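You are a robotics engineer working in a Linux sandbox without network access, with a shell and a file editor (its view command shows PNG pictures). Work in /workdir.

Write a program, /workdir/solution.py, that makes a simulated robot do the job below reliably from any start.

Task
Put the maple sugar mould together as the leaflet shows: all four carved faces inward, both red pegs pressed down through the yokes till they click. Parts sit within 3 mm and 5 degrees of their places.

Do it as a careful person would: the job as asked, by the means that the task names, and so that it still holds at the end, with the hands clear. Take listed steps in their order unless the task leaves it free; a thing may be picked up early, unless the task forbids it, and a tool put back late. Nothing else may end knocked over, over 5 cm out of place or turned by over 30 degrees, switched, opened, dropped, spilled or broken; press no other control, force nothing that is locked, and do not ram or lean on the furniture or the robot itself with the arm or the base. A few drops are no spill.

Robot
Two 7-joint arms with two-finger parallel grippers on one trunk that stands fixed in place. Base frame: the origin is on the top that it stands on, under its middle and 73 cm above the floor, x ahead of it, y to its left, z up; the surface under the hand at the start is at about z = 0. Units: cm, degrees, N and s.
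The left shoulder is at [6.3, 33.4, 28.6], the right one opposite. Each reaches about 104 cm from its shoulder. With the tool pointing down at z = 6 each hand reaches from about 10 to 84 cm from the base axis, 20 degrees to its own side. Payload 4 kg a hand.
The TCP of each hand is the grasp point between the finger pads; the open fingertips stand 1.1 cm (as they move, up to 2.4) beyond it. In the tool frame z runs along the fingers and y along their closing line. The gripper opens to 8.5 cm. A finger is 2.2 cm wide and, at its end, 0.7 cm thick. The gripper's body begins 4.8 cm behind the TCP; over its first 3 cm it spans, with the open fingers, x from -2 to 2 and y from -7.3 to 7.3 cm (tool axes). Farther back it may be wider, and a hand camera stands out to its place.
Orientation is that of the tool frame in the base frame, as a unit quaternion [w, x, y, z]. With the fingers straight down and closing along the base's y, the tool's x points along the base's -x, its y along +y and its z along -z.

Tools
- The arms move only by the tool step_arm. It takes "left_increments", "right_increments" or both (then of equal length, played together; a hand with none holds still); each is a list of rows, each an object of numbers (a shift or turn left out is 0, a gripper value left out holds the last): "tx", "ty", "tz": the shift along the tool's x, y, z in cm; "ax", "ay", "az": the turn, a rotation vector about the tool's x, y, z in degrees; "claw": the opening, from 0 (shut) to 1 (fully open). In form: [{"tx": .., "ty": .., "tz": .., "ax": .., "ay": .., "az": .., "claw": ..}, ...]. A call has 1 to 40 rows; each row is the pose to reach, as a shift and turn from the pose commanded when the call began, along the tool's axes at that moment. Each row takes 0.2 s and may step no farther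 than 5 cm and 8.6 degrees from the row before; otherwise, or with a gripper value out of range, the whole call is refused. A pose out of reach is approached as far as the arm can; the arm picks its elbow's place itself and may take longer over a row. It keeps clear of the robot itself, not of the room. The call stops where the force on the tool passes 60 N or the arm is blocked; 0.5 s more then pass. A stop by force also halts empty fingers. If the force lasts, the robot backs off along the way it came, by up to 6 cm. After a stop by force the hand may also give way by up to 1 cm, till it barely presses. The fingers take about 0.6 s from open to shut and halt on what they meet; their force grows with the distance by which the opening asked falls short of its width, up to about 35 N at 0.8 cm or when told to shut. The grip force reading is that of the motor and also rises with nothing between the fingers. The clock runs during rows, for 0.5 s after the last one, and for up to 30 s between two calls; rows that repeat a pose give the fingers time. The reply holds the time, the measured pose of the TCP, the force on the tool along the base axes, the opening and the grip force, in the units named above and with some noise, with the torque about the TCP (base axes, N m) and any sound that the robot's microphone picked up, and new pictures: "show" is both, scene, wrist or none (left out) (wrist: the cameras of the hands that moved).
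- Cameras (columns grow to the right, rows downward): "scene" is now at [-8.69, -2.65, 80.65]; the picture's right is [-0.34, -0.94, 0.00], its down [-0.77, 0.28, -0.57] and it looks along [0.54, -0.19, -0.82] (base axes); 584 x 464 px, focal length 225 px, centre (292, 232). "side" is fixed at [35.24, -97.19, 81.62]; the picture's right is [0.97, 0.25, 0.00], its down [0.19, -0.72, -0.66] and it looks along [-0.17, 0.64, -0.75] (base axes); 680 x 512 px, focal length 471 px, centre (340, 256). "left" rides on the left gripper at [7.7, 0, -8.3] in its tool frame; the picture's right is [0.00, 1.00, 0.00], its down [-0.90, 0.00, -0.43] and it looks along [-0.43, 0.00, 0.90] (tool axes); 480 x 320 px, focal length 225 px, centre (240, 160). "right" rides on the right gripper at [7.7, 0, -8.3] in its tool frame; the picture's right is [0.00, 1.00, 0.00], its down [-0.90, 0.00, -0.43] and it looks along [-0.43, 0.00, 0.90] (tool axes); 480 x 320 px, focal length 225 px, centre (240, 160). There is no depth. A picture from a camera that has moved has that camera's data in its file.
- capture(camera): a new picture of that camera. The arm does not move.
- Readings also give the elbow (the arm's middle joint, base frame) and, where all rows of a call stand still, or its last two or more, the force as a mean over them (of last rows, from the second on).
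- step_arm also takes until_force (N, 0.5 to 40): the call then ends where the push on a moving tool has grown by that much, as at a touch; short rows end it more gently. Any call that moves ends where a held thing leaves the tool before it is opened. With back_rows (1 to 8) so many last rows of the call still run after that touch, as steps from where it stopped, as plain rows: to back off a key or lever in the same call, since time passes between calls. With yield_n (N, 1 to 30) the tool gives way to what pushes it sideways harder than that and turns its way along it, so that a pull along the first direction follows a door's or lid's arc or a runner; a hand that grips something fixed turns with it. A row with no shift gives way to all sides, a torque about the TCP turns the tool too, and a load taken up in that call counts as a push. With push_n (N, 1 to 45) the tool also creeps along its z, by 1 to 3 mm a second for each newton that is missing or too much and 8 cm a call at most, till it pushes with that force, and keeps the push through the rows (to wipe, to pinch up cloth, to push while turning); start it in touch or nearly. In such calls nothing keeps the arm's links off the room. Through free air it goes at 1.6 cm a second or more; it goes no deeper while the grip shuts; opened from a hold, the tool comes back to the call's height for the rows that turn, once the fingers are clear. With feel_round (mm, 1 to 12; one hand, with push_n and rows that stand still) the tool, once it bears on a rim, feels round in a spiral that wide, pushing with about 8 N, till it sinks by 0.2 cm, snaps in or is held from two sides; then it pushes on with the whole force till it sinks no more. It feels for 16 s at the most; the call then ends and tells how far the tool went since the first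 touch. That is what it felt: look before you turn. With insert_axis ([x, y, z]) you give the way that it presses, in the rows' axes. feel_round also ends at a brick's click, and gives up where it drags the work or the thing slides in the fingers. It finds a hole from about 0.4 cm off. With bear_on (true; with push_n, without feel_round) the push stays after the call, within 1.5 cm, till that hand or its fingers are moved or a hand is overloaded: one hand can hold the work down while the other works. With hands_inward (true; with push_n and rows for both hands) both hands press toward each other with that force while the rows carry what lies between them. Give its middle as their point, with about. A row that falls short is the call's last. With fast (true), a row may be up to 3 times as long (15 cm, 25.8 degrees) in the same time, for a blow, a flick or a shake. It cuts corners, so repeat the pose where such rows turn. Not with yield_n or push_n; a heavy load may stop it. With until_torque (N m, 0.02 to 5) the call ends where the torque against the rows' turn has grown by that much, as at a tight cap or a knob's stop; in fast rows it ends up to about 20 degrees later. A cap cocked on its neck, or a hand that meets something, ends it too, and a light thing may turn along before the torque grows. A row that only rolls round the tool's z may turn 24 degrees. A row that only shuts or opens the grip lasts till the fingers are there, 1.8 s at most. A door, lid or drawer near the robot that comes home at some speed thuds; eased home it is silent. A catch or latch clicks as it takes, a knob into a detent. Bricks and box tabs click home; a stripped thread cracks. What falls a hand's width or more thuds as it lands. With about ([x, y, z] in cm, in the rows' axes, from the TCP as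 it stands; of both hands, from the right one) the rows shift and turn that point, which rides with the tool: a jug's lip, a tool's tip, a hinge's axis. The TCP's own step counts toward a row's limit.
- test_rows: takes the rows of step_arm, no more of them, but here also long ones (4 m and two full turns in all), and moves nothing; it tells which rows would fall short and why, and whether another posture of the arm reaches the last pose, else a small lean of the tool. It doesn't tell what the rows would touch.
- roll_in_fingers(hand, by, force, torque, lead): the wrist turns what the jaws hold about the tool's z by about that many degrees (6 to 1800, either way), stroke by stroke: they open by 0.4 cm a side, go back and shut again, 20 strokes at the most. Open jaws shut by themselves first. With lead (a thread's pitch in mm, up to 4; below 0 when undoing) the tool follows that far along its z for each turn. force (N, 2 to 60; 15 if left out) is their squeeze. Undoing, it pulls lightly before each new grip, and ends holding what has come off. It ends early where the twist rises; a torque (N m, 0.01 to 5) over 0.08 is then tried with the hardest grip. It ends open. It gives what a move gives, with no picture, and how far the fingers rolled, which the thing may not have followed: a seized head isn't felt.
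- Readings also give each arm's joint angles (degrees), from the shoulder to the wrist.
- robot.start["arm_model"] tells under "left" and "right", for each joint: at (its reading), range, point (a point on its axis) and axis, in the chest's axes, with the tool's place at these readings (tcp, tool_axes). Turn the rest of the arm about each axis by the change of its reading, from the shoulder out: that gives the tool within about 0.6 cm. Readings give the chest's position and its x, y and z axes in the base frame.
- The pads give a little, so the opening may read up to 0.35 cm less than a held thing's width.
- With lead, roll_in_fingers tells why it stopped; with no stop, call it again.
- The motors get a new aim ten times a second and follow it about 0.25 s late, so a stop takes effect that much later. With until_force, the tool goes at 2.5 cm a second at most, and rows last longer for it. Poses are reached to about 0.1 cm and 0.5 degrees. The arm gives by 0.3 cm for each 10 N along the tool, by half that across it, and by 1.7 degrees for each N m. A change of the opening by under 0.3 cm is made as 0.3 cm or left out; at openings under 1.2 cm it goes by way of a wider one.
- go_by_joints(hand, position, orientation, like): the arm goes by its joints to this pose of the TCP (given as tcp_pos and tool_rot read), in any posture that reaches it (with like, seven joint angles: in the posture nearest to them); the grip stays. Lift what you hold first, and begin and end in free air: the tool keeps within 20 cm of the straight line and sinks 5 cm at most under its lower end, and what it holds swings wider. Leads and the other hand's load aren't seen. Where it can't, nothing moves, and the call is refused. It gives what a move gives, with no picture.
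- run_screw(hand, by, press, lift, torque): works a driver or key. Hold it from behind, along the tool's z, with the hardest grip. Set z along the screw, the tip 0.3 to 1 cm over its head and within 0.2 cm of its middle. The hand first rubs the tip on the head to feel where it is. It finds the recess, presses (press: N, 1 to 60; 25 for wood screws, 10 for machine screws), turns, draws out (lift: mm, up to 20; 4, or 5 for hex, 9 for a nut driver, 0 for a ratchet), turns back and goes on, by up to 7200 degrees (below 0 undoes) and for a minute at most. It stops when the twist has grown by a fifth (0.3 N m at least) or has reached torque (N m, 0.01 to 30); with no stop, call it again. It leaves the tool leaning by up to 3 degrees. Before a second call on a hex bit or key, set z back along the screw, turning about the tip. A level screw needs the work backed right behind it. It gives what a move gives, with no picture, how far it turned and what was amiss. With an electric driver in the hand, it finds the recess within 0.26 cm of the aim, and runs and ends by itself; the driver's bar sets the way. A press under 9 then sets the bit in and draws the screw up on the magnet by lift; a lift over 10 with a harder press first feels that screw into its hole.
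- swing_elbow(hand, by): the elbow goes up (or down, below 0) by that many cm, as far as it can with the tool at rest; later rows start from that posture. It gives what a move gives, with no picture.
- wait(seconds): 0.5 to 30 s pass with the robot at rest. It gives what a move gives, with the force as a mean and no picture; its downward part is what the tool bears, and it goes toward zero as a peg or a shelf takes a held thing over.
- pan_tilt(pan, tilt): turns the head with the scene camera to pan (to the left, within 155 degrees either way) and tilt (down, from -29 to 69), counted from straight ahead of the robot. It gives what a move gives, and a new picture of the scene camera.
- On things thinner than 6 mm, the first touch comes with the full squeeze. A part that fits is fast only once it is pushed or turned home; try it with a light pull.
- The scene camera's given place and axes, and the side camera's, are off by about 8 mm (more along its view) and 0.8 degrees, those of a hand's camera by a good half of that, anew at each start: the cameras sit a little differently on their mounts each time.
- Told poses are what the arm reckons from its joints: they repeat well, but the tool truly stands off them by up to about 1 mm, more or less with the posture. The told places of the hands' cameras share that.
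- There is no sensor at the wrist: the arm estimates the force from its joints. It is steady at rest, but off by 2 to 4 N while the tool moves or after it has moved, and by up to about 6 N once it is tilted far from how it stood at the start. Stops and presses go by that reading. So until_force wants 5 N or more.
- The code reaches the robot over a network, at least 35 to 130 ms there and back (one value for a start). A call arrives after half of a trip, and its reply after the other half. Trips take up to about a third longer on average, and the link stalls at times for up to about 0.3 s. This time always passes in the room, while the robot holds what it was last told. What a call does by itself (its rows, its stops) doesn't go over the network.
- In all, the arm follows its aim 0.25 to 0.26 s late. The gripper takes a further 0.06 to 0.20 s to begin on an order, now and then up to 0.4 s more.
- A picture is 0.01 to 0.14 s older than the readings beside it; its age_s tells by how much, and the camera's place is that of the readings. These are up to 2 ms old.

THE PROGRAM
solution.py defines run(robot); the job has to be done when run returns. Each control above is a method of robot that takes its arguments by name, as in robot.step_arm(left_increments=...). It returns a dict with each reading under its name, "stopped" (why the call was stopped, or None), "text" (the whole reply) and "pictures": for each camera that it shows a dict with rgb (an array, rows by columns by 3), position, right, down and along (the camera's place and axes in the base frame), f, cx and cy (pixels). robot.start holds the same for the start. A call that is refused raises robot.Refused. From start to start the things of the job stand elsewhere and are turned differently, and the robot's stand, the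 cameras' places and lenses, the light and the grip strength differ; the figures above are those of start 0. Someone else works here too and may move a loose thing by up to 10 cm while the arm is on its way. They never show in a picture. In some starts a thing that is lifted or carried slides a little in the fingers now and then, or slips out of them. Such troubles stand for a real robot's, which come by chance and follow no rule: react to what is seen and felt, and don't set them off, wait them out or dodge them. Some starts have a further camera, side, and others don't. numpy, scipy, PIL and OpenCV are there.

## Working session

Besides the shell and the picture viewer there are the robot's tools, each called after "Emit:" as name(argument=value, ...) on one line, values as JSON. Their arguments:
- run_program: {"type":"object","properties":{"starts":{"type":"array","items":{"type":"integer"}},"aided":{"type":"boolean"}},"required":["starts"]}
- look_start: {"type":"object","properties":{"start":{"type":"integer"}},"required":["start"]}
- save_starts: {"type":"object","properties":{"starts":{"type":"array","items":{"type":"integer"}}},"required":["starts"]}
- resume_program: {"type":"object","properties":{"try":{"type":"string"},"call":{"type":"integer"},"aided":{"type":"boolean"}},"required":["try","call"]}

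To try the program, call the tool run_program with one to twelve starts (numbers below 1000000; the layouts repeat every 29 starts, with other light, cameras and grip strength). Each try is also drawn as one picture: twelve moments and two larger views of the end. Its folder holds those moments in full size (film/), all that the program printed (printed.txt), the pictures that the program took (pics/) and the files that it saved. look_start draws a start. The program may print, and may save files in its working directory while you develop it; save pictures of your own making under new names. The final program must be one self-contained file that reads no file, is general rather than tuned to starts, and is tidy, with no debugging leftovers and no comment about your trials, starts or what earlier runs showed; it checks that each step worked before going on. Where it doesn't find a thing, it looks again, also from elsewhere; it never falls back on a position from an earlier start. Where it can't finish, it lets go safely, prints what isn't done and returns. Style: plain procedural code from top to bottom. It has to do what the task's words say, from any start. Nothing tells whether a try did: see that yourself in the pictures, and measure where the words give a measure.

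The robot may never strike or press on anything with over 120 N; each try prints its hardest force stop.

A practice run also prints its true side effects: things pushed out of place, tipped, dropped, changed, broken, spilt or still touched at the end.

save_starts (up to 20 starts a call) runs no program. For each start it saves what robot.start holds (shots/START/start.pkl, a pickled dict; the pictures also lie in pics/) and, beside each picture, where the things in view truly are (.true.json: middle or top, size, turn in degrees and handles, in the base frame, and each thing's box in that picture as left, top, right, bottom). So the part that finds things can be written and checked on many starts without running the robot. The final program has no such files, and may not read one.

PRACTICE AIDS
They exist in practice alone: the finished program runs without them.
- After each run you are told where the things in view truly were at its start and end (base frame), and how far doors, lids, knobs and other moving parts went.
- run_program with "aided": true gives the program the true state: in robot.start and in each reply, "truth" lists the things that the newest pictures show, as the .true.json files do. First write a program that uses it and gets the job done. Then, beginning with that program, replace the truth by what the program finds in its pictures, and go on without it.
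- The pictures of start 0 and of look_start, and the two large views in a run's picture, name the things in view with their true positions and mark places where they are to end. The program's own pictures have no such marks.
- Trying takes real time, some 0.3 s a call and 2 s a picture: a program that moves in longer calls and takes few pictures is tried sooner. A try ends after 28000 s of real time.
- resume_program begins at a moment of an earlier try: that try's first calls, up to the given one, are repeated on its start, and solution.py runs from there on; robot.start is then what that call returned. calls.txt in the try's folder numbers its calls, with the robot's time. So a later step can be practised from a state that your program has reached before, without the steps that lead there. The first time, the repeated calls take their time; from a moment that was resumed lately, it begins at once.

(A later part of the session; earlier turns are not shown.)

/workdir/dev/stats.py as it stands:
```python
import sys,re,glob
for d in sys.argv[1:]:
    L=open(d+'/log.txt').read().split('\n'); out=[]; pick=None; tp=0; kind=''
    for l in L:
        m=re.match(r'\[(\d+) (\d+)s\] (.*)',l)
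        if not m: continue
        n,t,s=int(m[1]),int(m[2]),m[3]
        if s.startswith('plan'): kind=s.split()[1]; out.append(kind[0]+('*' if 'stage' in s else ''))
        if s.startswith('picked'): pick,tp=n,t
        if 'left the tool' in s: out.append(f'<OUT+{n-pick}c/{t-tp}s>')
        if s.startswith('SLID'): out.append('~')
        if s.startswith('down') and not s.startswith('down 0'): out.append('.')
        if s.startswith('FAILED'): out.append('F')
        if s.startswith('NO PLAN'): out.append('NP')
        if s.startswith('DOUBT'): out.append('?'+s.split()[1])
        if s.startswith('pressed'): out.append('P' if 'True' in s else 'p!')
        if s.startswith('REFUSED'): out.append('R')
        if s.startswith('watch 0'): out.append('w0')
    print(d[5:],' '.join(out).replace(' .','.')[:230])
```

Emit:
run_program(starts=[326,255,256,257,258,259,260,261,262,263,264,265])

```text
start 326: the program ran to its end; ended at 1042 s after 438 calls; force stops 0; side effects: none; picture: runs/029_start326/film.png
truly, at the start (base frame, cm): mould base middle [18.1, 10.1, 1.1], turned -165.0 degrees; mould side middle [21.3, 46.7, 3.3], turned -114.0 degrees; mould end middle [21.7, -13.8, 3.9], turned -83.0 degrees; notched yoke middle [9.3, -9.8, 1.5], turned -97.0 degrees; mould side middle [30.2, 36.5, 3.3], turned -91.0 degrees; mould end middle [20.6, -21.7, 3.9], turned -63.0 degrees; notched yoke middle [35.8, -35.2, 1.5], turned 47.0 degrees; locking peg middle [33.9, -22.0, 5.3], turned 56.0 degrees; locking peg middle [31.1, -26.1, 5.3], turned 56.0 degrees; water pitcher middle [46.2, 7.9, 9.5], turned 120.0 degrees; plastic tumbler middle [49.0, -28.0, 5.3], turned 90.0 degrees; plastic tumbler middle [46.0, -19.0, 5.3], turned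 90.0 degrees; plastic tumbler middle [49.0, -10.0, 5.3], turned 90.0 degrees; peg block middle [32.5, -24.1, 1.6], turned -124.0 degrees; leaflet middle [45.3, 43.7, 13.3], turned -86.0 degrees
truly, at the end (base frame, cm): mould base middle [18.3, 10.2, 1.1], turned -166.0 degrees; mould side middle [19.1, 6.9, 4.7], turned -166.0 degrees; mould end middle [23.1, 11.4, 6.1], turned -76.0 degrees; notched yoke middle [25.5, 12.0, 7.5], turned -166.0 degrees; mould side middle [17.4, 13.5, 4.7], turned 14.0 degrees; mould end middle [13.4, 9.0, 6.1], turned 104.0 degrees; notched yoke middle [11.0, 8.3, 7.5], turned -166.0 degrees; locking peg middle [25.5, 11.9, 6.1], turned 14.0 degrees; locking peg middle [11.0, 8.3, 6.1], turned 14.0 degrees; leaflet middle [45.3, 43.7, 13.3], turned -86.0 degrees; plastic tumbler middle [49.0, -28.0, 5.3], turned 90.0 degrees; peg block middle [32.5, -24.1, 1.6], turned -124.0 degrees
The mould is together.

start 255: the program ran to its end; ended at 909 s after 361 calls; force stops 0; side effects: none; picture: runs/029_start255/film.png
truly, at the start (base frame, cm): mould base middle [26.4, 15.1, 1.1], turned -88.0 degrees; mould side middle [23.5, 38.1, 3.3], turned -59.0 degrees; mould end middle [14.4, -11.8, 3.9], turned -61.0 degrees; notched yoke middle [16.6, -22.2, 1.5], turned -45.0 degrees; mould side middle [35.8, 30.4, 3.3], turned -90.0 degrees; mould end middle [25.4, -21.8, 3.9], turned -59.0 degrees; notched yoke middle [8.6, 3.2, 1.5], turned 12.0 degrees; locking peg middle [33.8, -25.5, 5.3], turned 93.0 degrees; locking peg middle [34.1, -30.5, 5.3], turned 93.0 degrees; leaflet middle [53.4, 38.8, 13.3], turned -81.0 degrees; plastic tumbler middle [54.0, -15.0, 5.3], turned 90.0 degrees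; water pitcher middle [51.2, 2.9, 9.5], turned 120.0 degrees; plastic tumbler middle [51.0, -24.0, 5.3], turned 90.0 degrees; peg block middle [33.9, -28.0, 1.6], turned -87.0 degrees; plastic tumbler middle [54.0, -33.0, 5.3], turned 90.0 degrees
truly, at the end (base frame, cm): mould base middle [26.4, 15.1, 1.1], turned -88.0 degrees; mould side middle [22.9, 15.0, 4.7], turned 92.0 degrees; mould end middle [26.2, 20.1, 6.1], turned 2.0 degrees; notched yoke middle [26.5, 7.6, 7.5], turned -89.0 degrees; mould side middle [29.7, 15.2, 4.7], turned -89.0 degrees; mould end middle [26.5, 10.1, 6.1], turned -178.0 degrees; notched yoke middle [26.1, 22.6, 7.5], turned 92.0 degrees; locking peg middle [26.1, 22.5, 6.1], turned 92.0 degrees; locking peg middle [26.5, 7.5, 6.1], turned 92.0 degrees; leaflet middle [53.4, 38.8, 13.3], turned -81.0 degrees; peg block middle [33.9, -28.0, 1.6], turned -87.0 degrees; plastic tumbler middle [54.0, -33.0, 5.3], turned 90.0 degrees
The mould is together.

start 256: the program ran to its end; ended at 1844 s after 643 calls; force stops 0; side effects: none; picture: runs/029_start256/film.png
truly, at the start (base frame, cm): mould base middle [18.8, -4.3, 1.1], turned 91.0 degrees; mould side middle [22.4, 32.3, 3.3], turned -125.0 degrees; mould end middle [33.5, -21.4, 3.9], turned -121.0 degrees; notched yoke middle [29.3, -51.9, 1.5], turned -34.0 degrees; mould side middle [31.1, 24.6, 3.3], turned -90.0 degrees; mould end middle [27.1, -37.0, 3.9], turned -57.0 degrees; notched yoke middle [7.1, -15.6, 1.5], turned 27.0 degrees; locking peg middle [37.5, -37.9, 5.3], turned 80.0 degrees; locking peg middle [36.7, -42.8, 5.3], turned 80.0 degrees; water pitcher middle [51.2, -7.1, 9.5], turned 120.0 degrees; plastic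 tumbler middle [54.0, -43.0, 5.3], turned 90.0 degrees; plastic tumbler middle [51.0, -34.0, 5.3], turned 90.0 degrees; peg block middle [37.1, -40.3, 1.6], turned -100.0 degrees; plastic tumbler middle [54.0, -25.0, 5.3], turned 90.0 degrees; leaflet middle [51.6, 28.1, 13.3], turned -98.0 degrees
truly, at the end (base frame, cm): mould base middle [18.8, -4.2, 1.1], turned 91.0 degrees; mould side middle [15.4, -4.3, 4.7], turned 91.0 degrees; mould end middle [18.9, -9.2, 6.1], turned -179.0 degrees; notched yoke middle [18.6, 3.3, 7.5], turned 91.0 degrees; mould side middle [22.2, -4.1, 4.7], turned -89.0 degrees; mould end middle [18.7, 0.8, 6.1], turned 1.0 degrees; notched yoke middle [18.9, -11.7, 7.5], turned -89.0 degrees; locking peg middle [18.6, 3.2, 6.1], turned -89.0 degrees; locking peg middle [19.0, -11.6, 6.1], turned 91.0 degrees; peg block middle [37.1, -40.3, 1.6], turned -99.0 degrees; cubby 11 door middle [17.9, 87.1, 37.8], turned to 0.0 degrees (shut 0.0, open 95.0); plastic tumbler middle [54.0, -43.0, 5.3], turned 90.0 degrees; plastic tumbler middle [51.0, -34.0, 5.3], turned 90.0 degrees; leaflet middle [51.9, 28.2, 13.3], turned -97.0 degrees; cubby 12 door middle [47.9, 87.1, 37.8], turned to 0.0 degrees (shut 0.0, open 95.0)
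truly, parts that move: cubby 12 door turns from 0 (shut) to 95 (open) degrees: 0 at the start, 0 to 0 on the way, 0 at the end; cubby 11 door turns from 0 (shut) to 95 (open) degrees: 0 at the start, 0 to 0 on the way, 0 at the end
The mould is together.

start 257: the program ran to its end; ended at 1085 s after 404 calls; force stops 0; side effects: none; picture: runs/029_start257/film.png
truly, at the start (base frame, cm): mould base middle [33.4, 11.5, 1.1], turned -93.0 degrees; mould side middle [14.3, 26.4, 3.3], turned -99.0 degrees; mould end middle [34.6, -18.7, 3.9], turned -63.0 degrees; notched yoke middle [44.3, -28.2, 1.5], turned -177.0 degrees; mould side middle [28.5, 39.2, 3.3], turned -109.0 degrees; mould end middle [19.8, -21.5, 3.9], turned -53.0 degrees; notched yoke middle [26.6, -19.5, 1.5], turned 6.0 degrees; locking peg middle [36.1, -30.6, 5.3], turned 91.0 degrees; locking peg middle [36.2, -35.6, 5.3], turned 91.0 degrees; water pitcher middle [51.2, 2.9, 9.5], turned 120.0 degrees; plastic tumbler middle [51.0, -24.0, 5.3], turned 90.0 degrees; plastic tumbler middle [54.0, -15.0, 5.3], turned 90.0 degrees; plastic tumbler middle [54.0, -33.0, 5.3], turned 90.0 degrees; peg block middle [36.1, -33.1, 1.6], turned -89.0 degrees; leaflet middle [55.9, 41.2, 13.3], turned -90.0 degrees
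truly, at the end (base frame, cm): mould base middle [33.4, 11.4, 1.1], turned -93.0 degrees; mould side middle [30.0, 11.6, 4.7], turned 87.0 degrees; mould end middle [33.6, 16.4, 6.1], turned -3.0 degrees; notched yoke middle [33.7, 18.9, 7.5], turned 87.0 degrees; mould side middle [36.8, 11.3, 4.7], turned -93.0 degrees; mould end middle [33.2, 6.5, 6.1], turned 177.0 degrees; notched yoke middle [33.0, 4.0, 7.5], turned -93.0 degrees; locking peg middle [33.0, 3.9, 6.1], turned 85.0 degrees; locking peg middle [33.7, 18.9, 6.1], turned 87.0 degrees; leaflet middle [55.9, 41.2, 13.3], turned -90.0 degrees; peg block middle [36.1, -33.1, 1.6], turned -89.0 degrees; plastic tumbler middle [54.0, -33.0, 5.3], turned 90.0 degrees; plastic tumbler middle [51.0, -24.0, 5.3], turned 90.0 degrees
The mould is together.

start 258: the program ran to its end; ended at 1074 s after 415 calls; force stops 0; side effects: none; picture: runs/029_start258/film.png
truly, at the start (base frame, cm): mould base middle [24.7, 28.2, 1.1], turned -15.0 degrees; mould side middle [23.8, 50.8, 3.3], turned -105.0 degrees; mould end middle [12.7, 3.5, 3.9], turned -125.0 degrees; notched yoke middle [33.3, 6.8, 1.5], turned 98.0 degrees; mould side middle [35.5, 49.0, 3.3], turned -68.0 degrees; mould end middle [15.7, -4.6, 3.9], turned -83.0 degrees; notched yoke middle [41.0, -33.2, 1.5], turned 87.0 degrees; locking peg middle [38.5, -16.2, 5.3], turned 89.0 degrees; locking peg middle [38.5, -21.2, 5.3], turned 89.0 degrees; leaflet middle [54.3, 47.6, 13.3], turned -93.0 degrees; plastic tumbler middle [54.0, -5.0, 5.3], turned 90.0 degrees; plastic tumbler middle [51.0, -14.0, 5.3], turned 90.0 degrees; water pitcher middle [51.2, 12.9, 9.5], turned 120.0 degrees; plastic tumbler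 middle [54.0, -23.0, 5.3], turned 90.0 degrees; peg block middle [38.5, -18.7, 1.6], turned -91.0 degrees
truly, at the end (base frame, cm): mould base middle [24.7, 28.2, 1.1], turned -16.0 degrees; mould side middle [23.8, 24.9, 4.7], turned 164.0 degrees; mould end middle [19.9, 29.5, 6.1], turned 75.0 degrees; notched yoke middle [17.5, 30.1, 7.5], turned 164.0 degrees; mould side middle [25.6, 31.5, 4.7], turned -15.0 degrees; mould end middle [29.5, 26.9, 6.1], turned -106.0 degrees; notched yoke middle [32.0, 26.1, 7.5], turned 165.0 degrees; locking peg middle [17.5, 30.1, 6.1], turned -15.0 degrees; locking peg middle [31.9, 26.2, 6.1], turned -16.0 degrees; leaflet middle [54.3, 47.6, 13.3], turned -93.0 degrees
The mould is together.

start 259: the program ran to its end; ended at 1128 s after 427 calls; force stops 0; side effects: none; picture: runs/029_start259/film.png
truly, at the start (base frame, cm): mould base middle [14.0, -17.9, 1.1], turned -4.0 degrees; mould side middle [14.6, 1.2, 3.3], turned -97.0 degrees; mould end middle [29.4, -44.4, 3.9], turned -83.0 degrees; notched yoke middle [29.2, -30.3, 1.5], turned 6.0 degrees; mould side middle [27.3, 1.3, 3.3], turned -119.0 degrees; mould end middle [19.0, -54.6, 3.9], turned -110.0 degrees; notched yoke middle [17.1, -38.8, 1.5], turned -18.0 degrees; locking peg middle [36.2, -54.9, 5.3], turned 85.0 degrees; locking peg middle [35.8, -59.9, 5.3], turned 85.0 degrees; water pitcher middle [46.2, -22.1, 9.5], turned 120.0 degrees; plastic tumbler middle [49.0, -58.0, 5.3], turned 90.0 degrees; plastic tumbler middle [46.0, -49.0, 5.3], turned 90.0 degrees; leaflet middle [51.3, 15.3, 13.3], turned -90.0 degrees; peg block middle [36.0, -57.4, 1.6], turned -95.0 degrees; plastic tumbler middle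 [49.0, -40.0, 5.3], turned 90.0 degrees
truly, at the end (base frame, cm): mould base middle [14.1, -18.0, 1.1], turned -5.0 degrees; mould side middle [13.8, -21.4, 4.7], turned 175.0 degrees; mould end middle [19.1, -18.5, 6.1], turned -95.0 degrees; notched yoke middle [21.6, -18.7, 7.5], turned 175.0 degrees; mould side middle [14.4, -14.6, 4.7], turned -5.0 degrees; mould end middle [9.1, -17.5, 6.1], turned 85.0 degrees; notched yoke middle [6.7, -17.2, 7.5], turned 175.0 degrees; locking peg middle [6.7, -17.2, 6.1], turned -155.0 degrees; locking peg middle [21.6, -18.7, 6.1], turned 174.0 degrees; cubby 12 door middle [42.9, 72.1, 37.8], turned to 0.0 degrees (shut 0.0, open 95.0); cubby 11 door middle [12.9, 72.1, 37.8], turned to 0.0 degrees (shut 0.0, open 95.0); plastic tumbler middle [46.0, -49.0, 5.3], turned 90.0 degrees; peg block middle [36.0, -57.4, 1.6], turned -95.0 degrees; plastic tumbler middle [49.0, -58.0, 5.3], turned 90.0 degrees; plastic tumbler middle [49.0, -40.0, 5.3], turned 90.0 degrees; cubby 8 door middle [42.9, 72.1, 67.8], turned to 0.0 degrees (shut 0.0, open 95.0)
truly, parts that move: cubby 12 door turns from 0 (shut) to 95 (open) degrees: 0 at the start, 0 to 0 on the way, 0 at the end; cubby 11 door turns from 0 (shut) to 95 (open) degrees: 0 at the start, 0 to 0 on the way, 0 at the end; cubby 8 door turns from 0 (shut) to 95 (open) degrees: 0 at the start, 0 to 0 on the way, 0 at the end; cubby 7 door turns from 0 (shut) to 95 (open) degrees: 0 at the start, 0 to 0 on the way, 0 at the end
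The mould is together.

start 260: the program ran to its end; ended at 928 s after 370 calls; force stops 0; side effects: none; picture: runs/029_start260/film.png
truly, at the start (base frame, cm): mould base middle [21.7, 18.8, 1.1], turned -86.0 degrees; mould side middle [19.2, 47.3, 3.3], turned -95.0 degrees; mould end middle [15.2, -9.3, 3.9], turned -99.0 degrees; notched yoke middle [26.8, -1.8, 1.5], turned -26.0 degrees; mould side middle [32.3, 32.0, 3.3], turned -91.0 degrees; mould end middle [20.5, -17.5, 3.9], turned -92.0 degrees; notched yoke middle [15.7, -22.2, 1.5], turned 13.0 degrees; locking peg middle [37.4, -24.9, 5.3], turned 78.0 degrees; locking peg middle [36.4, -29.8, 5.3], turned 78.0 degrees; plastic tumbler middle [46.0, -19.0, 5.3], turned 90.0 degrees; leaflet middle [46.5, 43.5, 13.3], turned -87.0 degrees; plastic tumbler middle [49.0, -10.0, 5.3], turned 90.0 degrees; water pitcher middle [46.2, 7.9, 9.5], turned 120.0 degrees; plastic tumbler middle [49.0, -28.0, 5.3], turned 90.0 degrees; peg block middle [36.9, -27.4, 1.6], turned -102.0 degrees
truly, at the end (base frame, cm): mould base middle [21.7, 18.9, 1.1], turned -87.0 degrees; mould side middle [18.4, 18.7, 4.7], turned 93.0 degrees; mould end middle [21.4, 23.9, 6.1], turned 3.0 degrees; notched yoke middle [21.3, 26.4, 7.5], turned -87.0 degrees; mould side middle [25.1, 19.1, 4.7], turned -87.0 degrees; mould end middle [22.0, 13.9, 6.1], turned -177.0 degrees; notched yoke middle [22.2, 11.4, 7.5], turned -87.0 degrees; locking peg middle [22.1, 11.4, 6.1], turned 93.0 degrees; locking peg middle [21.3, 26.3, 6.1], turned -87.0 degrees; leaflet middle [46.5, 43.5, 13.3], turned -87.0 degrees; peg block middle [36.9, -27.4, 1.6], turned -101.0 degrees; plastic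 tumbler middle [49.0, -28.0, 5.3], turned 90.0 degrees
The mould is together.

start 261: the program ran to its end; ended at 1375 s after 506 calls; force stops 0; side effects: none; picture: runs/029_start261/film.png
truly, at the start (base frame, cm): mould base middle [14.7, -8.2, 1.1], turned 91.0 degrees; mould side middle [28.0, 20.1, 3.3], turned -97.0 degrees; mould end middle [17.8, -39.2, 3.9], turned -125.0 degrees; notched yoke middle [40.9, -65.6, 1.5], turned -73.0 degrees; mould side middle [34.7, 16.8, 3.3], turned -79.0 degrees; mould end middle [26.5, -40.6, 3.9], turned -89.0 degrees; notched yoke middle [33.3, -27.0, 1.5], turned 26.0 degrees; locking peg middle [36.0, -49.4, 5.3], turned 99.0 degrees; locking peg middle [36.7, -54.3, 5.3], turned 99.0 degrees; water pitcher middle [51.2, -17.1, 9.5], turned 120.0 degrees; plastic tumbler middle [51.0, -44.0, 5.3], turned 90.0 degrees; plastic tumbler middle [54.0, -53.0, 5.3], turned 90.0 degrees; peg block middle [36.4, -51.8, 1.6], turned -81.0 degrees; plastic tumbler middle [54.0, -35.0, 5.3], turned 90.0 degrees; leaflet middle [51.2, 18.9, 13.3], turned -98.0 degrees
truly, at the end (base frame, cm): mould base middle [14.7, -8.0, 1.1], turned 90.0 degrees; mould side middle [11.2, -8.0, 4.7], turned 90.0 degrees; mould end middle [14.7, -13.0, 6.1], turned -180.0 degrees; notched yoke middle [14.6, -0.4, 7.5], turned -90.0 degrees; mould side middle [18.1, -7.9, 4.7], turned -90.0 degrees; mould end middle [14.6, -3.0, 6.1], turned 0.0 degrees; notched yoke middle [14.6, -15.4, 7.5], turned 90.0 degrees; locking peg middle [14.6, -0.5, 6.1], turned 90.0 degrees; locking peg middle [14.7, -15.4, 6.1], turned -89.0 degrees; cubby 11 door middle [17.9, 77.1, 37.8], turned to 0.0 degrees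 (shut 0.0, open 95.0); cubby 12 door middle [47.9, 77.1, 37.8], turned to 0.0 degrees (shut 0.0, open 95.0); peg block middle [36.3, -51.8, 1.6], turned -81.0 degrees; plastic tumbler middle [51.0, -44.0, 5.3], turned 90.0 degrees; plastic tumbler middle [54.0, -53.0, 5.3], turned 90.0 degrees; plastic tumbler middle [54.0, -35.0, 5.3], turned 90.0 degrees; cubby 7 door middle [17.9, 77.1, 67.8], turned to 0.0 degrees (shut 0.0, open 95.0)
truly, parts that move: cubby 12 door turns from 0 (shut) to 95 (open) degrees: 0 at the start, 0 to 0 on the way, 0 at the end; cubby 11 door turns from 0 (shut) to 95 (open) degrees: 0 at the start, 0 to 0 on the way, 0 at the end; cubby 7 door turns from 0 (shut) to 95 (open) degrees: 0 at the start, 0 to 0 on the way, 0 at the end
The mould is together.

start 262: the program ran to its end; ended at 997 s after 393 calls; force stops 0; side effects: none; picture: runs/029_start262/film.png
truly, at the start (base frame, cm): mould base middle [22.1, 14.3, 1.1], turned -32.0 degrees; mould side middle [20.3, 36.8, 3.3], turned -80.0 degrees; mould end middle [10.6, -3.0, 3.9], turned -63.0 degrees; notched yoke middle [3.0, -21.8, 1.5], turned 74.0 degrees; mould side middle [32.4, 44.7, 3.3], turned -88.0 degrees; mould end middle [24.3, -24.9, 3.9], turned -97.0 degrees; notched yoke middle [19.5, -39.7, 1.5], turned 93.0 degrees; locking peg middle [33.3, -27.5, 5.3], turned 84.0 degrees; locking peg middle [32.8, -32.5, 5.3], turned 84.0 degrees; plastic tumbler middle [46.0, -19.0, 5.3], turned 90.0 degrees; plastic tumbler middle [49.0, -28.0, 5.3], turned 90.0 degrees; plastic tumbler middle [49.0, -10.0, 5.3], turned 90.0 degrees; water pitcher middle [46.2, 7.9, 9.5], turned 120.0 degrees; peg block middle [33.0, -30.0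, 1.6], turned -96.0 degrees; leaflet middle [49.7, 43.9, 13.3], turned -95.0 degrees
truly, at the end (base frame, cm): mould base middle [21.9, 14.3, 1.1], turned -32.0 degrees; mould side middle [23.7, 17.2, 4.7], turned -32.0 degrees; mould end middle [26.2, 11.7, 6.1], turned -122.0 degrees; notched yoke middle [28.3, 10.4, 7.5], turned -31.0 degrees; mould side middle [20.1, 11.4, 4.7], turned 149.0 degrees; mould end middle [17.7, 16.9, 6.1], turned 58.0 degrees; notched yoke middle [15.5, 18.2, 7.5], turned 148.0 degrees; locking peg middle [15.6, 18.2, 6.1], turned 149.0 degrees; locking peg middle [28.3, 10.4, 6.1], turned 148.0 degrees; leaflet middle [49.7, 43.9, 13.3], turned -95.0 degrees; peg block middle [33.0, -29.9, 1.6], turned -96.0 degrees; plastic tumbler middle [49.0, -28.0, 5.3], turned 90.0 degrees
The mould is together.

start 263: the program ran to its end; ended at 864 s after 368 calls; force stops 0; side effects: none; picture: runs/029_start263/film.png
truly, at the start (base frame, cm): mould base middle [17.9, 5.0, 1.1], turned -109.0 degrees; mould side middle [18.5, 34.6, 3.3], turned -84.0 degrees; mould end middle [20.2, -23.6, 3.9], turned -116.0 degrees; notched yoke middle [29.9, -14.4, 1.5], turned 52.0 degrees; mould side middle [24.5, 37.9, 3.3], turned -92.0 degrees; mould end middle [17.8, -35.5, 3.9], turned -94.0 degrees; notched yoke middle [10.3, -21.5, 1.5], turned 132.0 degrees; locking peg middle [30.0, -26.7, 5.3], turned 97.0 degrees; locking peg middle [30.6, -31.7, 5.3], turned 97.0 degrees; water pitcher middle [46.2, -2.1, 9.5], turned 120.0 degrees; plastic tumbler middle [49.0, -38.0, 5.3], turned 90.0 degrees; plastic tumbler middle [46.0, -29.0, 5.3], turned 90.0 degrees; plastic tumbler middle [49.0, -20.0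, 5.3], turned 90.0 degrees; leaflet middle [46.9, 35.7, 13.3], turned -96.0 degrees; peg block middle [30.3, -29.2, 1.6], turned -83.0 degrees
truly, at the end (base frame, cm): mould base middle [17.9, 5.0, 1.1], turned -110.0 degrees; mould side middle [21.2, 3.8, 4.7], turned -110.0 degrees; mould end middle [16.3, 0.2, 6.1], turned 160.0 degrees; notched yoke middle [15.5, -2.1, 7.5], turned 70.0 degrees; mould side middle [14.8, 6.1, 4.7], turned 70.0 degrees; mould end middle [19.7, 9.7, 6.1], turned -20.0 degrees; notched yoke middle [20.5, 12.0, 7.5], turned 70.0 degrees; locking peg middle [15.5, -2.2, 6.1], turned 70.0 degrees; locking peg middle [20.4, 12.0, 6.1], turned -143.0 degrees; leaflet middle [46.9, 35.7, 13.3], turned -96.0 degrees; plastic tumbler middle [49.0, -38.0, 5.3], turned 90.0 degrees; peg block middle [30.3, -29.2, 1.6], turned -83.0 degrees; plastic tumbler middle [46.0, -29.0, 5.3], turned 90.0 degrees; cubby 12 door middle [42.9, 92.1, 37.8], turned to 0.0 degrees (shut 0.0, open 95.0)
truly, parts that move: cubby 11 door turns from 0 (shut) to 95 (open) degrees: 0 at the start, 0 to 0 on the way, 0 at the end; cubby 12 door turns from 0 (shut) to 95 (open) degrees: 0 at the start, 0 to 0 on the way, 0 at the end
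The mould is together.

start 264: the program ran to its end; ended at 1123 s after 440 calls; force stops 0; side effects: none; picture: runs/029_start264/film.png
truly, at the start (base frame, cm): mould base middle [19.5, -17.8, 1.1], turned 157.0 degrees; mould side middle [26.2, 10.1, 3.3], turned -71.0 degrees; mould end middle [30.4, -33.4, 3.9], turned -65.0 degrees; notched yoke middle [15.3, -53.6, 1.5], turned -84.0 degrees; mould side middle [35.8, 18.6, 3.3], turned -102.0 degrees; mould end middle [17.9, -38.6, 3.9], turned -115.0 degrees; notched yoke middle [30.1, -50.9, 1.5], turned -20.0 degrees; locking peg middle [37.5, -48.2, 5.3], turned 92.0 degrees; locking peg middle [37.7, -53.2, 5.3], turned 92.0 degrees; water pitcher middle [51.2, -17.1, 9.5], turned 120.0 degrees; plastic tumbler middle [51.0, -44.0, 5.3], turned 90.0 degrees; plastic tumbler middle [54.0, -53.0, 5.3], turned 90.0 degrees; peg block middle [37.6, -50.7, 1.6], turned -88.0 degrees; plastic tumbler middle [54.0, -35.0, 5.3], turned 90.0 degrees; leaflet middle [51.2, 20.1, 13.3], turned -86.0 degrees
truly, at the end (base frame, cm): mould base middle [19.4, -17.9, 1.1], turned 158.0 degrees; mould side middle [20.8, -14.7, 4.7], turned -22.0 degrees; mould end middle [14.8, -16.0, 6.1], turned 68.0 degrees; notched yoke middle [12.6, -15.0, 7.5], turned -22.0 degrees; mould side middle [18.2, -21.0, 4.7], turned 157.0 degrees; mould end middle [24.1, -19.8, 6.1], turned -112.0 degrees; notched yoke middle [26.4, -20.7, 7.5], turned 158.0 degrees; locking peg middle [26.3, -20.7, 6.1], turned 156.0 degrees; locking peg middle [12.5, -15.0, 6.1], turned -82.0 degrees; cubby 11 door middle [17.9, 77.1, 37.8], turned to 0.0 degrees (shut 0.0, open 95.0); cubby 12 door middle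 [47.9, 77.1, 37.8], turned to 0.0 degrees (shut 0.0, open 95.0); peg block middle [37.6, -50.7, 1.6], turned -88.0 degrees; plastic tumbler middle [51.0, -44.0, 5.3], turned 90.0 degrees; plastic tumbler middle [54.0, -53.0, 5.3], turned 90.0 degrees; plastic tumbler middle [54.0, -35.0, 5.3], turned 90.0 degrees
truly, parts that move: cubby 12 door turns from 0 (shut) to 95 (open) degrees: 0 at the start, 0 to 0 on the way, 0 at the end; cubby 11 door turns from 0 (shut) to 95 (open) degrees: 0 at the start, 0 to 0 on the way, 0 at the end; cubby 7 door turns from 0 (shut) to 95 (open) degrees: 0 at the start, 0 to 0 on the way, 0 at the end
The mould is together.

start 265: the program ran to its end; ended at 1291 s after 445 calls; force stops 0; side effects: none; picture: runs/029_start265/film.png
truly, at the start (base frame, cm): mould base middle [33.4, 11.8, 1.1], turned -86.0 degrees; mould side middle [26.4, 34.6, 3.3], turned -72.0 degrees; mould end middle [12.7, -16.4, 3.9], turned -111.0 degrees; notched yoke middle [21.5, 6.7, 1.5], turned 149.0 degrees; mould side middle [36.6, 41.6, 3.3], turned -99.0 degrees; mould end middle [26.7, -20.6, 3.9], turned -89.0 degrees; notched yoke middle [19.5, -27.9, 1.5], turned 43.0 degrees; locking peg middle [42.0, -22.7, 5.3], turned 60.0 degrees; locking peg middle [39.5, -27.0, 5.3], turned 60.0 degrees; water pitcher middle [51.2, 2.9, 9.5], turned 120.0 degrees; leaflet middle [53.6, 40.5, 13.3], turned -86.0 degrees; plastic tumbler middle [51.0, -24.0, 5.3], turned 90.0 degrees; plastic tumbler middle [54.0, -15.0, 5.3], turned 90.0 degrees; plastic tumbler middle [54.0, -33.0, 5.3], turned 90.0 degrees; peg block middle [40.8, -24.8, 1.6], turned -120.0 degrees
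truly, at the end (base frame, cm): mould base middle [33.4, 11.7, 1.1], turned -87.0 degrees; mould side middle [30.0, 11.6, 4.7], turned 93.0 degrees; mould end middle [33.1, 16.7, 6.1], turned 3.0 degrees; notched yoke middle [32.9, 19.2, 7.5], turned -87.0 degrees; mould side middle [36.8, 12.0, 4.7], turned -87.0 degrees; mould end middle [33.7, 6.8, 6.1], turned -177.0 degrees; notched yoke middle [33.9, 4.3, 7.5], turned -87.0 degrees; locking peg middle [33.0, 19.2, 6.1], turned 94.0 degrees; locking peg middle [33.9, 4.3, 6.1], turned -177.0 degrees; leaflet middle [53.6, 40.5, 13.3], turned -86.0 degrees; plastic tumbler middle [54.0, -33.0, 5.3], turned 90.0 degrees; peg block middle [40.8, -24.8, 1.6], turned -120.0 degrees; plastic tumbler middle [51.0, -24.0, 5.3], turned 90.0 degrees
The mould is together.
```

```bash
cd /workdir; OMP_NUM_THREADS=1 python3 dev/stats.py runs/029*; grep -E "FAILED|DOUBT|BASE MOVED|PUSH|NO PLAN|thud|left the tool|REFUSED" runs/029*/log.txt | cut -c6-170; grep -hE "SLID|held" runs/029*/log.txt | awk '{n=NF; if ($(n-4)<0.5) print}' | cut -c1-150; grep -E "SLID" runs/029*/log.txt | awk '$NF>0.9' | cut -c6-150
```

```text
029_start255 s s e e y y p P p ~ P
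029_start256 s s <OUT+4c/15s> F s* <OUT+4c/14s> F F s* ~ s ~ e ~ e ~ ~ y y ~ p P p P
029_start257 s s e e y ?base F y ~ y p ~ P p ~ P
029_start258 s s e e y y ~. p ~ ~ P p ~. P
029_start259 s s e ~ e ~ y F y ~ y p P p P
029_start260 s s e e y y p P p P
029_start261 s <OUT+2c/3s> F s* s s e ~ ~ e ~ F e y y ~ ~ p P p ~ P
029_start262 s s e e y y ~. p ~ P p p! P
029_start263 s s e e y y p P p ~ P
029_start264 s s e e y y F y p P p P
029_start265 s s ~ e ~ e y y ?yoke ~ p ?peg F p P p P
029_start326 s s ~ e e y ~ y ~ ~.. ~.. p P p P
029_start256/log.txt:[110 297s] STOP go_by_joints stopped (right hand): the held thing left the tool; the commanded pose is now the measured one
029_start256/log.txt:[110 297s] SOUND heard: thud
029_start256/log.txt:[110 297s] FAILED
029_start256/log.txt:[192 608s] STOP go_by_joints stopped (right hand): the held thing left the tool; the commanded pose is now the measured one
029_start256/log.txt:[192 608s] SOUND heard: thud
029_start256/log.txt:[192 608s] FAILED
029_start256/log.txt:[257 836s] PUSH left [ 40.289  27.645   2.768 142.804 109.577  -0.   ] [ -3.598 -13.426   0.   ] False
029_start256/log.txt:[265 876s] FAILED
029_start257/log.txt:[229 624s] DOUBT base 0.382 283.000
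029_start257/log.txt:[229 624s] FAILED
029_start257/log.txt:[232 627s] BASE MOVED [ 0.611  0.049  0.     0.    -0.001  0.253] 0.266 0.265
029_start259/log.txt:[198 499s] FAILED
029_start261/log.txt:[74 222s] STOP step_arm stopped in row 4 (left hand): the held thing left the tool; the commanded pose is now the measured one
029_start261/log.txt:[74 222s] FAILED
029_start261/log.txt:[295 854s] FAILED
029_start264/log.txt:[234 562s] FAILED
029_start265/log.txt:[237 639s] DOUBT yoke 0.564 123.100
029_start265/log.txt:[273 738s] DOUBT peg 0.350 67.800
029_start265/log.txt:[273 738s] FAILED
[314 810s] SLID [-0.153  0.015  0.162 -0.011  1.354  0.   ] 0.491 0.491 102.000 388 0.226
[375 1058s] SLID [ 0.105  0.019  0.011  0.007 -1.26   0.036] 0.494 0.494 282.400 388 0.272
029_start258/log.txt:[270 699s] SLID [-0.287  0.015  0.073 -0.007  7.425  0.037] 0.655 0.424 247.200 85 1.413
029_start261/log.txt:[295 854s] SLID [ 1.122  0.008  2.183  0.02   1.114 -0.013] 0.669 0.290 73.400 388 2.531
029_start326/log.txt:[280 693s] SLID [ 0.325 -0.042  0.094  0.002 -8.161  0.073] 0.715 0.259 111.600 85 1.542
```

```bash
cd /workdir; show(){ echo "== $1"; awk -F'[][ ]' -v a=$2 -v b=$3 '$2>=a && $2<=b' runs/$1/log.txt | grep -vE "found (side|end|yoke|block|peg)|around" | cut -c1-210; }; show 029_start257 218 250; show 029_start259 185 215; show 029_start264 222 250
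```

```text
== 029_start257
[221 613s] watch 26 101.885
[226 620s] held [ 0.067  0.01  -0.064  0.009  0.426  0.003] 0.742 0.742 213.000 1 0.112
[226 620s] mould [((0.53), 293), ((0.85), 330), ((0.86), 510), ((0.73), 207), ((0.58), 129), ((0.85), 211)] [ 0.068  0.008 -0.059  0.01   0.327 -0.003]
[226 620s] miss [-0.215  0.196 -4.06   0.078  0.225 -0.46 ]
[229 624s] held [ 0.016  0.017 -0.009  0.011  0.176  0.003] 0.762 0.762 184.000 1 0.039
[229 624s] mould [((0.38), 283), ((0.89), 266), ((0.84), 380), ((0.68), 186), ((0.72), 129), ((0.87), 185)] [ 0.029  0.019 -0.017  0.009  0.249  0.005]
[229 624s] DOUBT base 0.382 283.000
[229 624s] FAILED
[232 627s] BASE MOVED [ 0.611  0.049  0.     0.    -0.001  0.253] 0.266 0.265
[232 627s] seated? end [ 0.152 -0.039 -0.159 -0.642 -0.3   -0.117] 0.739 0.800 225.200
[232 627s] seated? end [-0.159  0.045 -0.203  0.6    0.1   -0.167] 0.751 0.838 118.300
[232 627s] plan yoke left 26.051 [  5.476   0.019   3.064 179.991   0.008  -0.174] mould [ 33.02    3.908   6.016  -0.228  -0.082 176.927]
[235 643s] watch 21 98.087
[238 648s] SLID [ 0.101  0.007 -0.157 -0.004  0.612 -0.032] 0.715 0.715 203.000 1 0.208
[238 648s] mould [((0.87), 477), ((0.8), 482), ((0.81), 288), ((0.74), 93), ((0.72), 83), ((0.84), 202)] [ 0.006  0.003 -0.009 -0.004  0.015 -0.027]
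[238 648s] miss [-0.167 -0.11  -3.942  0.085  0.684 -0.457]
[241 652s] held [-0.012  0.019 -0.001 -0.007 -0.03  -0.037] 0.726 0.726 191.500 1 0.031
[241 652s] mould [((0.89), 450), ((0.8), 383), ((0.83), 235), ((0.2), 21), ((0.91), 134), ((0.83), 194)] [-0.012  0.014 -0.    -0.008 -0.017 -0.033]
[241 652s] miss [ 0.113  0.067 -0.721 -0.111 -0.398 -0.024]
[244 654s] held [-0.021  0.026  0.011 -0.009 -0.092 -0.048] 0.710 0.710 193.500 1 0.044
[244 654s] mould [((0.85), 431), ((0.8), 347), ((0.85), 227), ((0.43), 42), ((0.91), 127), ((0.81), 195)] [-0.018  0.024  0.007 -0.008 -0.042 -0.048]
[244 654s] miss [-0.035  0.007 -0.398  0.194 -0.017  0.009]
[245 657s] last [-0.014 -0.     0.043 -0.16   0.316  0.01 ]
[249 661s] held [-0.022  0.023  0.027 -0.007 -0.098 -0.045] 0.726 0.726 175.500 1 0.045
[249 661s] mould [((0.84), 403), ((0.82), 250), ((0.92), 227), ((0.63), 82), ((0.89), 99), ((0.82), 167)] [-0.031  0.022  0.037 -0.008 -0.016 -0.049]
[249 661s] down 0 [ 0.033  0.033  0.081  0.135 -0.071 -0.283] 0.091 [0.6 0.6 4.7]
== 029_start259
[186 465s] mould [((0.58), 388), ((0.81), 301), ((0.92), 303), ((0.77), 113), ((0.64), 74)] [ 0.028  0.007  0.086  0.001  0.054 -0.01 ]
[186 465s] down 0 [ 0.025  0.024  0.018  0.139 -0.132  0.274] 0.027 [-1.5 -2.4  1.8]
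[191 470s] seated? end [ 0.168  0.023  0.031 -0.018  0.143  0.544] 0.721 0.772 188.000
[191 470s] seated? end [-0.148  0.087  0.004  0.473 -0.561  0.667] 0.639 0.773 167.800
[191 470s] plan yoke left 29.969 [  5.45    0.      3.186   0.    180.      0.   ] mould [  6.522 -17.173   5.978  -0.071   0.004  85.223]
[196 495s] refit yoke [ 29.243 -30.339  -0.008  -0.011  -0.019  96.341] 0.917 141.400
[198 499s] refit yoke [ 29.244 -30.338  -0.008  -0.011  -0.019  96.334] 0.005 122.600
[198 499s] FAILED
== 029_start264
[222 532s] held [-0.016  0.002  0.014 -0.001  0.047  0.052] 0.687 0.687 127.000 1 0.022
[222 532s] mould [((0.93), 375), ((0.92), 445), ((0.82), 428), ((0.6), 177), ((0.69), 117), ((0.84), 127)] [-0.011  0.002  0.007 -0.001  0.075  0.054]
[222 532s] down 0 [-0.062  0.045 -0.038  0.024 -0.024 -0.04 ] -0.035 [ 0.8 -1.3  2.8]
[227 537s] seated? end [-0.012 -0.01   0.007  0.029 -0.372  0.326] 0.869 0.902 214.300
[227 537s] seated? end [ 0.118 -0.087  0.014 -0.879  0.032  0.534] 0.822 0.824 223.000
[227 537s] seated? yoke [ 0.059  0.005 -0.011  0.326 -0.392  0.014] 0.937 0.938 300.200
[227 537s] plan yoke right 80.307 [  6.086   0.      3.129 178.46   -0.    -23.495] mould [ 12.489 -15.094   6.005   0.023  -0.021  67.644]
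[232 558s] refit yoke [ 15.359 -53.633  -0.004  -0.005  -0.004   5.959] 0.951 180.300
[234 562s] refit yoke [ 15.359 -53.633  -0.004  -0.005  -0.004   5.961] 0.000 179.100
[234 562s] FAILED
```

```bash
cd /workdir; show(){ echo "== $1"; awk -F'[][ ]' -v a=$2 -v b=$3 '$2>=a && $2<=b' runs/$1/log.txt | grep -vE "found (side|end|yoke|block|peg)|around" | cut -c1-210; }; show 029_start261 280 320; show 029_start326 225 312
```

```text
== 029_start261
[283 829s] refit end [  17.843  -39.255    0.01    -0.003   -0.052 -124.284] 0.926 121.500
[285 834s] refit end [  17.809  -39.303    0.01    -0.003   -0.054 -124.6  ] 0.860 133.400
[287 836s] refit end [  17.755  -39.354    0.01    -0.003   -0.053 -124.71 ] 0.876 122.400
[288 837s] picked [-0.068 -0.045  0.024  0.116 -0.062  0.283] 1.390
[291 845s] watch 16 124.373
[295 854s] SLID [ 1.122  0.008  2.183  0.02   1.114 -0.013] 0.669 0.290 73.400 388 2.531
[295 854s] FAILED
[298 864s] seated? end [-0.108  0.087 -0.066  0.23  -0.391 -0.522] 0.770 0.841 160.500
[298 864s] plan end left 50.594 [ -1.085   0.      9.607   0.    148.949   0.   ] mould [  14.849  -13.281    2.199    0.014   -0.024 -179.387]
[300 873s] watch 13 102.869
[303 880s] held [ 0.007  0.012  0.01   0.015 -0.096 -0.006] 0.602 0.602 263.600 85 0.024
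[303 880s] mould [((0.75), 357), ((0.87), 574), ((0.86), 594), ((0.75), 175), ((0.71), 191)] [ 0.01   0.009 -0.003  0.018 -0.07  -0.009]
[303 880s] miss [ 0.015 -0.062 -2.877  0.017  0.153 -0.113]
[306 886s] held [-0.014  0.015  0.002  0.015  0.089  0.017] 0.714 0.714 196.600 1 0.019
[306 886s] mould [((0.72), 338), ((0.86), 590), ((0.82), 492), ((0.72), 151), ((0.77), 189)] [ 0.001  0.01  -0.027  0.016 -0.018  0.015]
[306 886s] miss [ 0.005 -0.044 -0.674  0.034  0.13  -0.107]
[309 889s] held [-0.02   0.017  0.017  0.011  0.113  0.015] 0.644 0.644 196.600 1 0.029
[309 889s] mould [((0.73), 336), ((0.88), 587), ((0.81), 483), ((0.79), 151), ((0.72), 189)] [ 0.004  0.012 -0.015  0.01  -0.003  0.017]
[309 889s] miss [ 0.089 -0.013 -0.454 -0.037 -0.456 -0.01 ]
[310 891s] last [ 0.002  0.007 -0.013 -0.035  0.047 -0.01 ]
[314 899s] mould [((0.58), 444), ((0.77), 411), ((0.8), 318), ((0.67), 83), ((0.55), 74)] [0.008 0.008 0.018 0.    0.016 0.002]
[314 899s] down 0 [ 0.037 -0.037  0.065  0.028 -0.172 -0.098] 0.075 [-1.6 -1.1  3.4]
[319 904s] seated? end [-0.134  0.15  -0.064  0.467 -0.288 -0.341] 0.838 0.876 171.600
[319 904s] seated? end [ 0.163 -0.187  0.055 -1.183 -1.423  0.001] 0.850 0.883 177.300
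[319 904s] plan yoke right 21.438 [  -5.45     0.       3.186 -180.       0.       0.   ] mould [  14.73    -0.801    5.998    0.001   -0.014 -179.432]
== 029_start326
[227 560s] watch 10 191.280
[232 596s] SLID [ 0.1   -0.013 -0.151  0.011  0.601  0.058] 0.701 0.701 172.800 1 0.204
[232 596s] mould [((0.77), 519), ((0.9), 645), ((0.83), 417), ((0.88), 178), ((0.8), 79), ((0.82), 170)] [ 0.011 -0.016 -0.012  0.012 -0.047  0.067]
[232 596s] miss [ 0.184  0.011 -3.987 -0.119 -0.499 -0.203]
[235 599s] held [-0.05  -0.005  0.057  0.005  0.012  0.067] 0.673 0.673 123.800 1 0.080
[235 599s] mould [((0.77), 507), ((0.88), 441), ((0.82), 329), ((0.86), 148), ((0.86), 70), ((0.81), 123)] [-0.027 -0.008  0.022  0.006  0.145  0.065]
[235 599s] miss [-0.085  0.037 -0.719  0.358 -0.172  0.131]
[238 602s] held [-0.074 -0.001  0.112  0.006 -0.381  0.053] 0.608 0.608 129.800 1 0.148
[238 602s] mould [((0.81), 489), ((0.86), 399), ((0.82), 317), ((0.85), 142), ((0.81), 71), ((0.77), 124)] [-0.033 -0.006  0.034  0.006  0.025  0.054]
[238 602s] miss [-0.021  0.037 -0.369 -0.14  -0.085  0.087]
[239 604s] last [ 0.051 -0.066  0.032 -0.208  0.006 -0.325]
[240 606s] STOP step_arm stopped in row 9 (left hand): the force on the tool changed by as much as was asked; the commanded pose now lies on the 
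[241 614s] felt -0.650 [ 0.9 -0.8 -1.4]
[245 617s] held [-0.006  0.004 -0.018  0.002  0.173  0.008] 0.610 0.610 82.800 1 0.020
[245 617s] mould [((0.77), 467), ((0.84), 320), ((0.87), 278), ((0.88), 111), ((0.81), 35), ((0.84), 80)] [-0.01   0.005 -0.013  0.002  0.196  0.009]
[245 617s] down 0 [-0.143  0.03   0.126  0.141  0.346  0.417] 0.162 [-0.4  0.4  5.2]
[250 623s] seated? end [-0.038 -0.095 -0.133 -1.296  0.935 -0.007] 0.847 0.850 159.200
[250 623s] seated? end [ 0.118  0.41  -0.156  3.207 -0.982 -1.273] 0.903 0.895 97.900
[250 623s] seated? yoke [-0.104  0.057 -0.193  0.876  0.192  0.242] 0.884 0.899 357.400
[250 623s] plan yoke right 28.464 [   5.45     0.       3.186 -180.       0.       0.   ] mould [ 10.885   8.289   5.994   0.032  -0.07  104.744]
[255 649s] refit yoke [ 35.713 -35.074  -0.001   0.01   -0.002 -43.05 ] 0.844 186.000
[257 653s] refit yoke [ 35.66  -35.037  -0.001   0.01   -0.004 -43.159] 0.788 175.500
[259 655s] refit yoke [ 35.629 -35.01   -0.001   0.01   -0.004 -42.894] 0.609 127.800
[260 657s] picked [-0.057 -0.072 -0.03   0.303  0.179 -0.249] 2.020
[265 670s] watch 40 91.905
[269 679s] held [ 0.088 -0.002 -0.169  0.013  0.085 -0.002] 0.817 0.817 220.100 1 0.193
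[269 679s] mould [((0.7), 320), ((0.85), 229), ((0.9), 375), ((0.52), 129), ((0.87), 183), ((0.76), 379), ((0.93), 224)] [ 0.09  -0.004 -0.146  0.014  0.061  0.005]
[269 679s] miss [-0.185  0.056 -4.04  -0.039  0.309  0.272]
[272 683s] held [ 0.075 -0.008 -0.12   0.011 -0.276  0.001] 0.778 0.778 181.400 1 0.189
[272 683s] mould [((0.62), 298), ((0.81), 185), ((0.91), 268), ((0.72), 129), ((0.87), 156), ((0.74), 317), ((0.89), 196)] [ 0.068 -0.011 -0.104  0.011 -0.192  0.007]
[272 683s] miss [ 0.053  0.018 -0.633 -0.074 -0.45  -0.818]
[275 686s] held [ 0.078 -0.01  -0.146 -0.004 -0.042 -0.001] 0.753 0.753 185.100 1 0.173
[275 686s] mould [((0.64), 297), ((0.81), 177), ((0.9), 256), ((0.72), 129), ((0.85), 154), ((0.72), 301), ((0.88), 189)] [ 0.071 -0.015 -0.121 -0.004 -0.087 -0.003]
[275 686s] miss [ 0.022  0.029 -0.399 -0.042  0.198  0.235]
[276 689s] last [-0.031 -0.043 -0.055 -0.133  0.128  0.235]
[280 693s] SLID [ 0.325 -0.042  0.094  0.002 -8.161  0.073] 0.715 0.259 111.600 85 1.542
[280 693s] mould [((0.65), 270), ((0.86), 153), ((0.87), 224), ((0.75), 129), ((0.9), 137), ((0.71), 243), ((0.86), 147)] [-0.004 -0.043  0.008 -0.002  0.061  0.08 ]
[280 693s] down 0 [ 0.001  0.059  0.681 -0.252  7.624 -0.187] 1.428 [-0.5  0.1  6.8]
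[283 697s] held [ 0.044 -0.021 -0.076 -0.001  0.241  0.035] 0.762 0.762 171.100 1 0.098
[283 697s] mould [((0.55), 298), ((0.81), 202), ((0.54), 266), ((0.69), 129), ((0.68), 156), ((0.66), 314), ((0.91), 176)] [ 0.048 -0.023 -0.069 -0.001  0.16   0.021]
[283 697s] miss [ 0.276  0.092 -1.117 -0.311 -7.427  0.659]
[286 700s] held [ 0.023 -0.034 -0.002  0.009  0.26   0.086] 0.750 0.750 174.900 1 0.077
[286 700s] mould [((0.61), 275), ((0.82), 162), ((0.51), 239), ((0.66), 129), ((0.57), 152), ((0.61), 299), ((0.81), 177)] [ 0.003 -0.034  0.018  0.01   0.224  0.077]
[286 700s] miss [ 0.065 -0.043 -0.411  0.35  -0.392  0.183]
[287 702s] last [ 0.056 -0.033 -0.043 -0.18  -0.079  0.148]
[289 706s] STOP step_arm stopped in row 3 (right hand): the force on the tool changed by as much as was asked; the commanded pose now lies on the
[291 706s] SLID [ 0.029 -0.034 -0.009  0.004 -0.963  0.047] 0.727 0.727 136.200 1 0.201
[291 706s] mould [((0.64), 270), ((0.79), 171), ((0.58), 226), ((0.66), 129), ((0.63), 141), ((0.69), 251), ((0.88), 135)] [ 0.002 -0.034  0.013  0.004 -0.001  0.049]
[291 706s] down 1 [0.006 0.009 0.794 0.151 1.1   0.149] 0.904 [0.7 0.9 0.4]
[294 709s] held [ 0.016 -0.023  0.007  0.003 -0.222  0.044] 0.743 0.743 164.900 1 0.052
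[294 709s] mould [((0.62), 286), ((0.83), 176), ((0.57), 254), ((0.63), 129), ((0.57), 159), ((0.64), 320), ((0.87), 167)] [ 0.021 -0.022 -0.003  0.003 -0.157  0.045]
[294 709s] miss [ 0.018  0.053 -0.96  -0.147 -1.216 -0.607]
[297 712s] held [ 0.02  -0.03  -0.01   0.012  0.071  0.06 ] 0.753 0.753 169.600 1 0.048
[297 712s] mould [((0.56), 274), ((0.85), 158), ((0.54), 242), ((0.66), 129), ((0.66), 155), ((0.65), 291), ((0.88), 171)] [ 0.028 -0.031 -0.002  0.013  0.069  0.055]
[297 712s] miss [-0.006 -0.073 -0.389 -0.128  0.323 -0.042]
[298 714s] last [-0.031  0.108 -0.17   0.032  0.303 -0.03 ]
[300 718s] STOP step_arm stopped in row 3 (right hand): the force on the tool changed by as much as was asked; the commanded pose now lies on the
[302 718s] held [ 0.027 -0.031 -0.024  0.002 -0.009  0.051] 0.726 0.726 137.200 1 0.056
[302 718s] mould [((0.62), 269), ((0.83), 164), ((0.55), 225), ((0.63), 129), ((0.58), 141), ((0.65), 252), ((0.87), 140)] [ 0.039 -0.032 -0.022  0.002 -0.019  0.056]
[302 718s] down 2 [-0.021 -0.027  0.77   0.142  0.213  0.207] 0.793 [0.2 0.7 1.9]
[305 721s] held [ 0.026 -0.023 -0.031 -0.    -0.145  0.037] 0.749 0.749 175.600 1 0.072
[305 721s] mould [((0.63), 285), ((0.83), 179), ((0.56), 247), ((0.67), 129), ((0.63), 159), ((0.67), 328), ((0.88), 177)] [ 0.035 -0.023 -0.032 -0.001 -0.162  0.035]
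[305 721s] miss [ 0.015  0.18  -0.931  0.348  0.304 -0.081]
[308 724s] held [ 0.036 -0.028 -0.008  0.012 -0.282  0.059] 0.741 0.741 168.600 1 0.085
[308 724s] mould [((0.56), 274), ((0.81), 162), ((0.56), 241), ((0.66), 129), ((0.6), 155), ((0.63), 286), ((0.88), 171)] [ 0.042 -0.029 -0.014  0.012 -0.117  0.067]
[308 724s] miss [ 0.049 -0.011 -0.395 -0.149  0.324 -0.307]
[309 727s] last [-0.021  0.004 -0.278 -0.242 -0.159  0.099]
[310 728s] STOP step_arm stopped in row 5 (right hand): the force on the tool changed by as much as was asked; the commanded pose now lies on the
[311 736s] felt -0.710 [ 1.2  0.4 -0.6]
```

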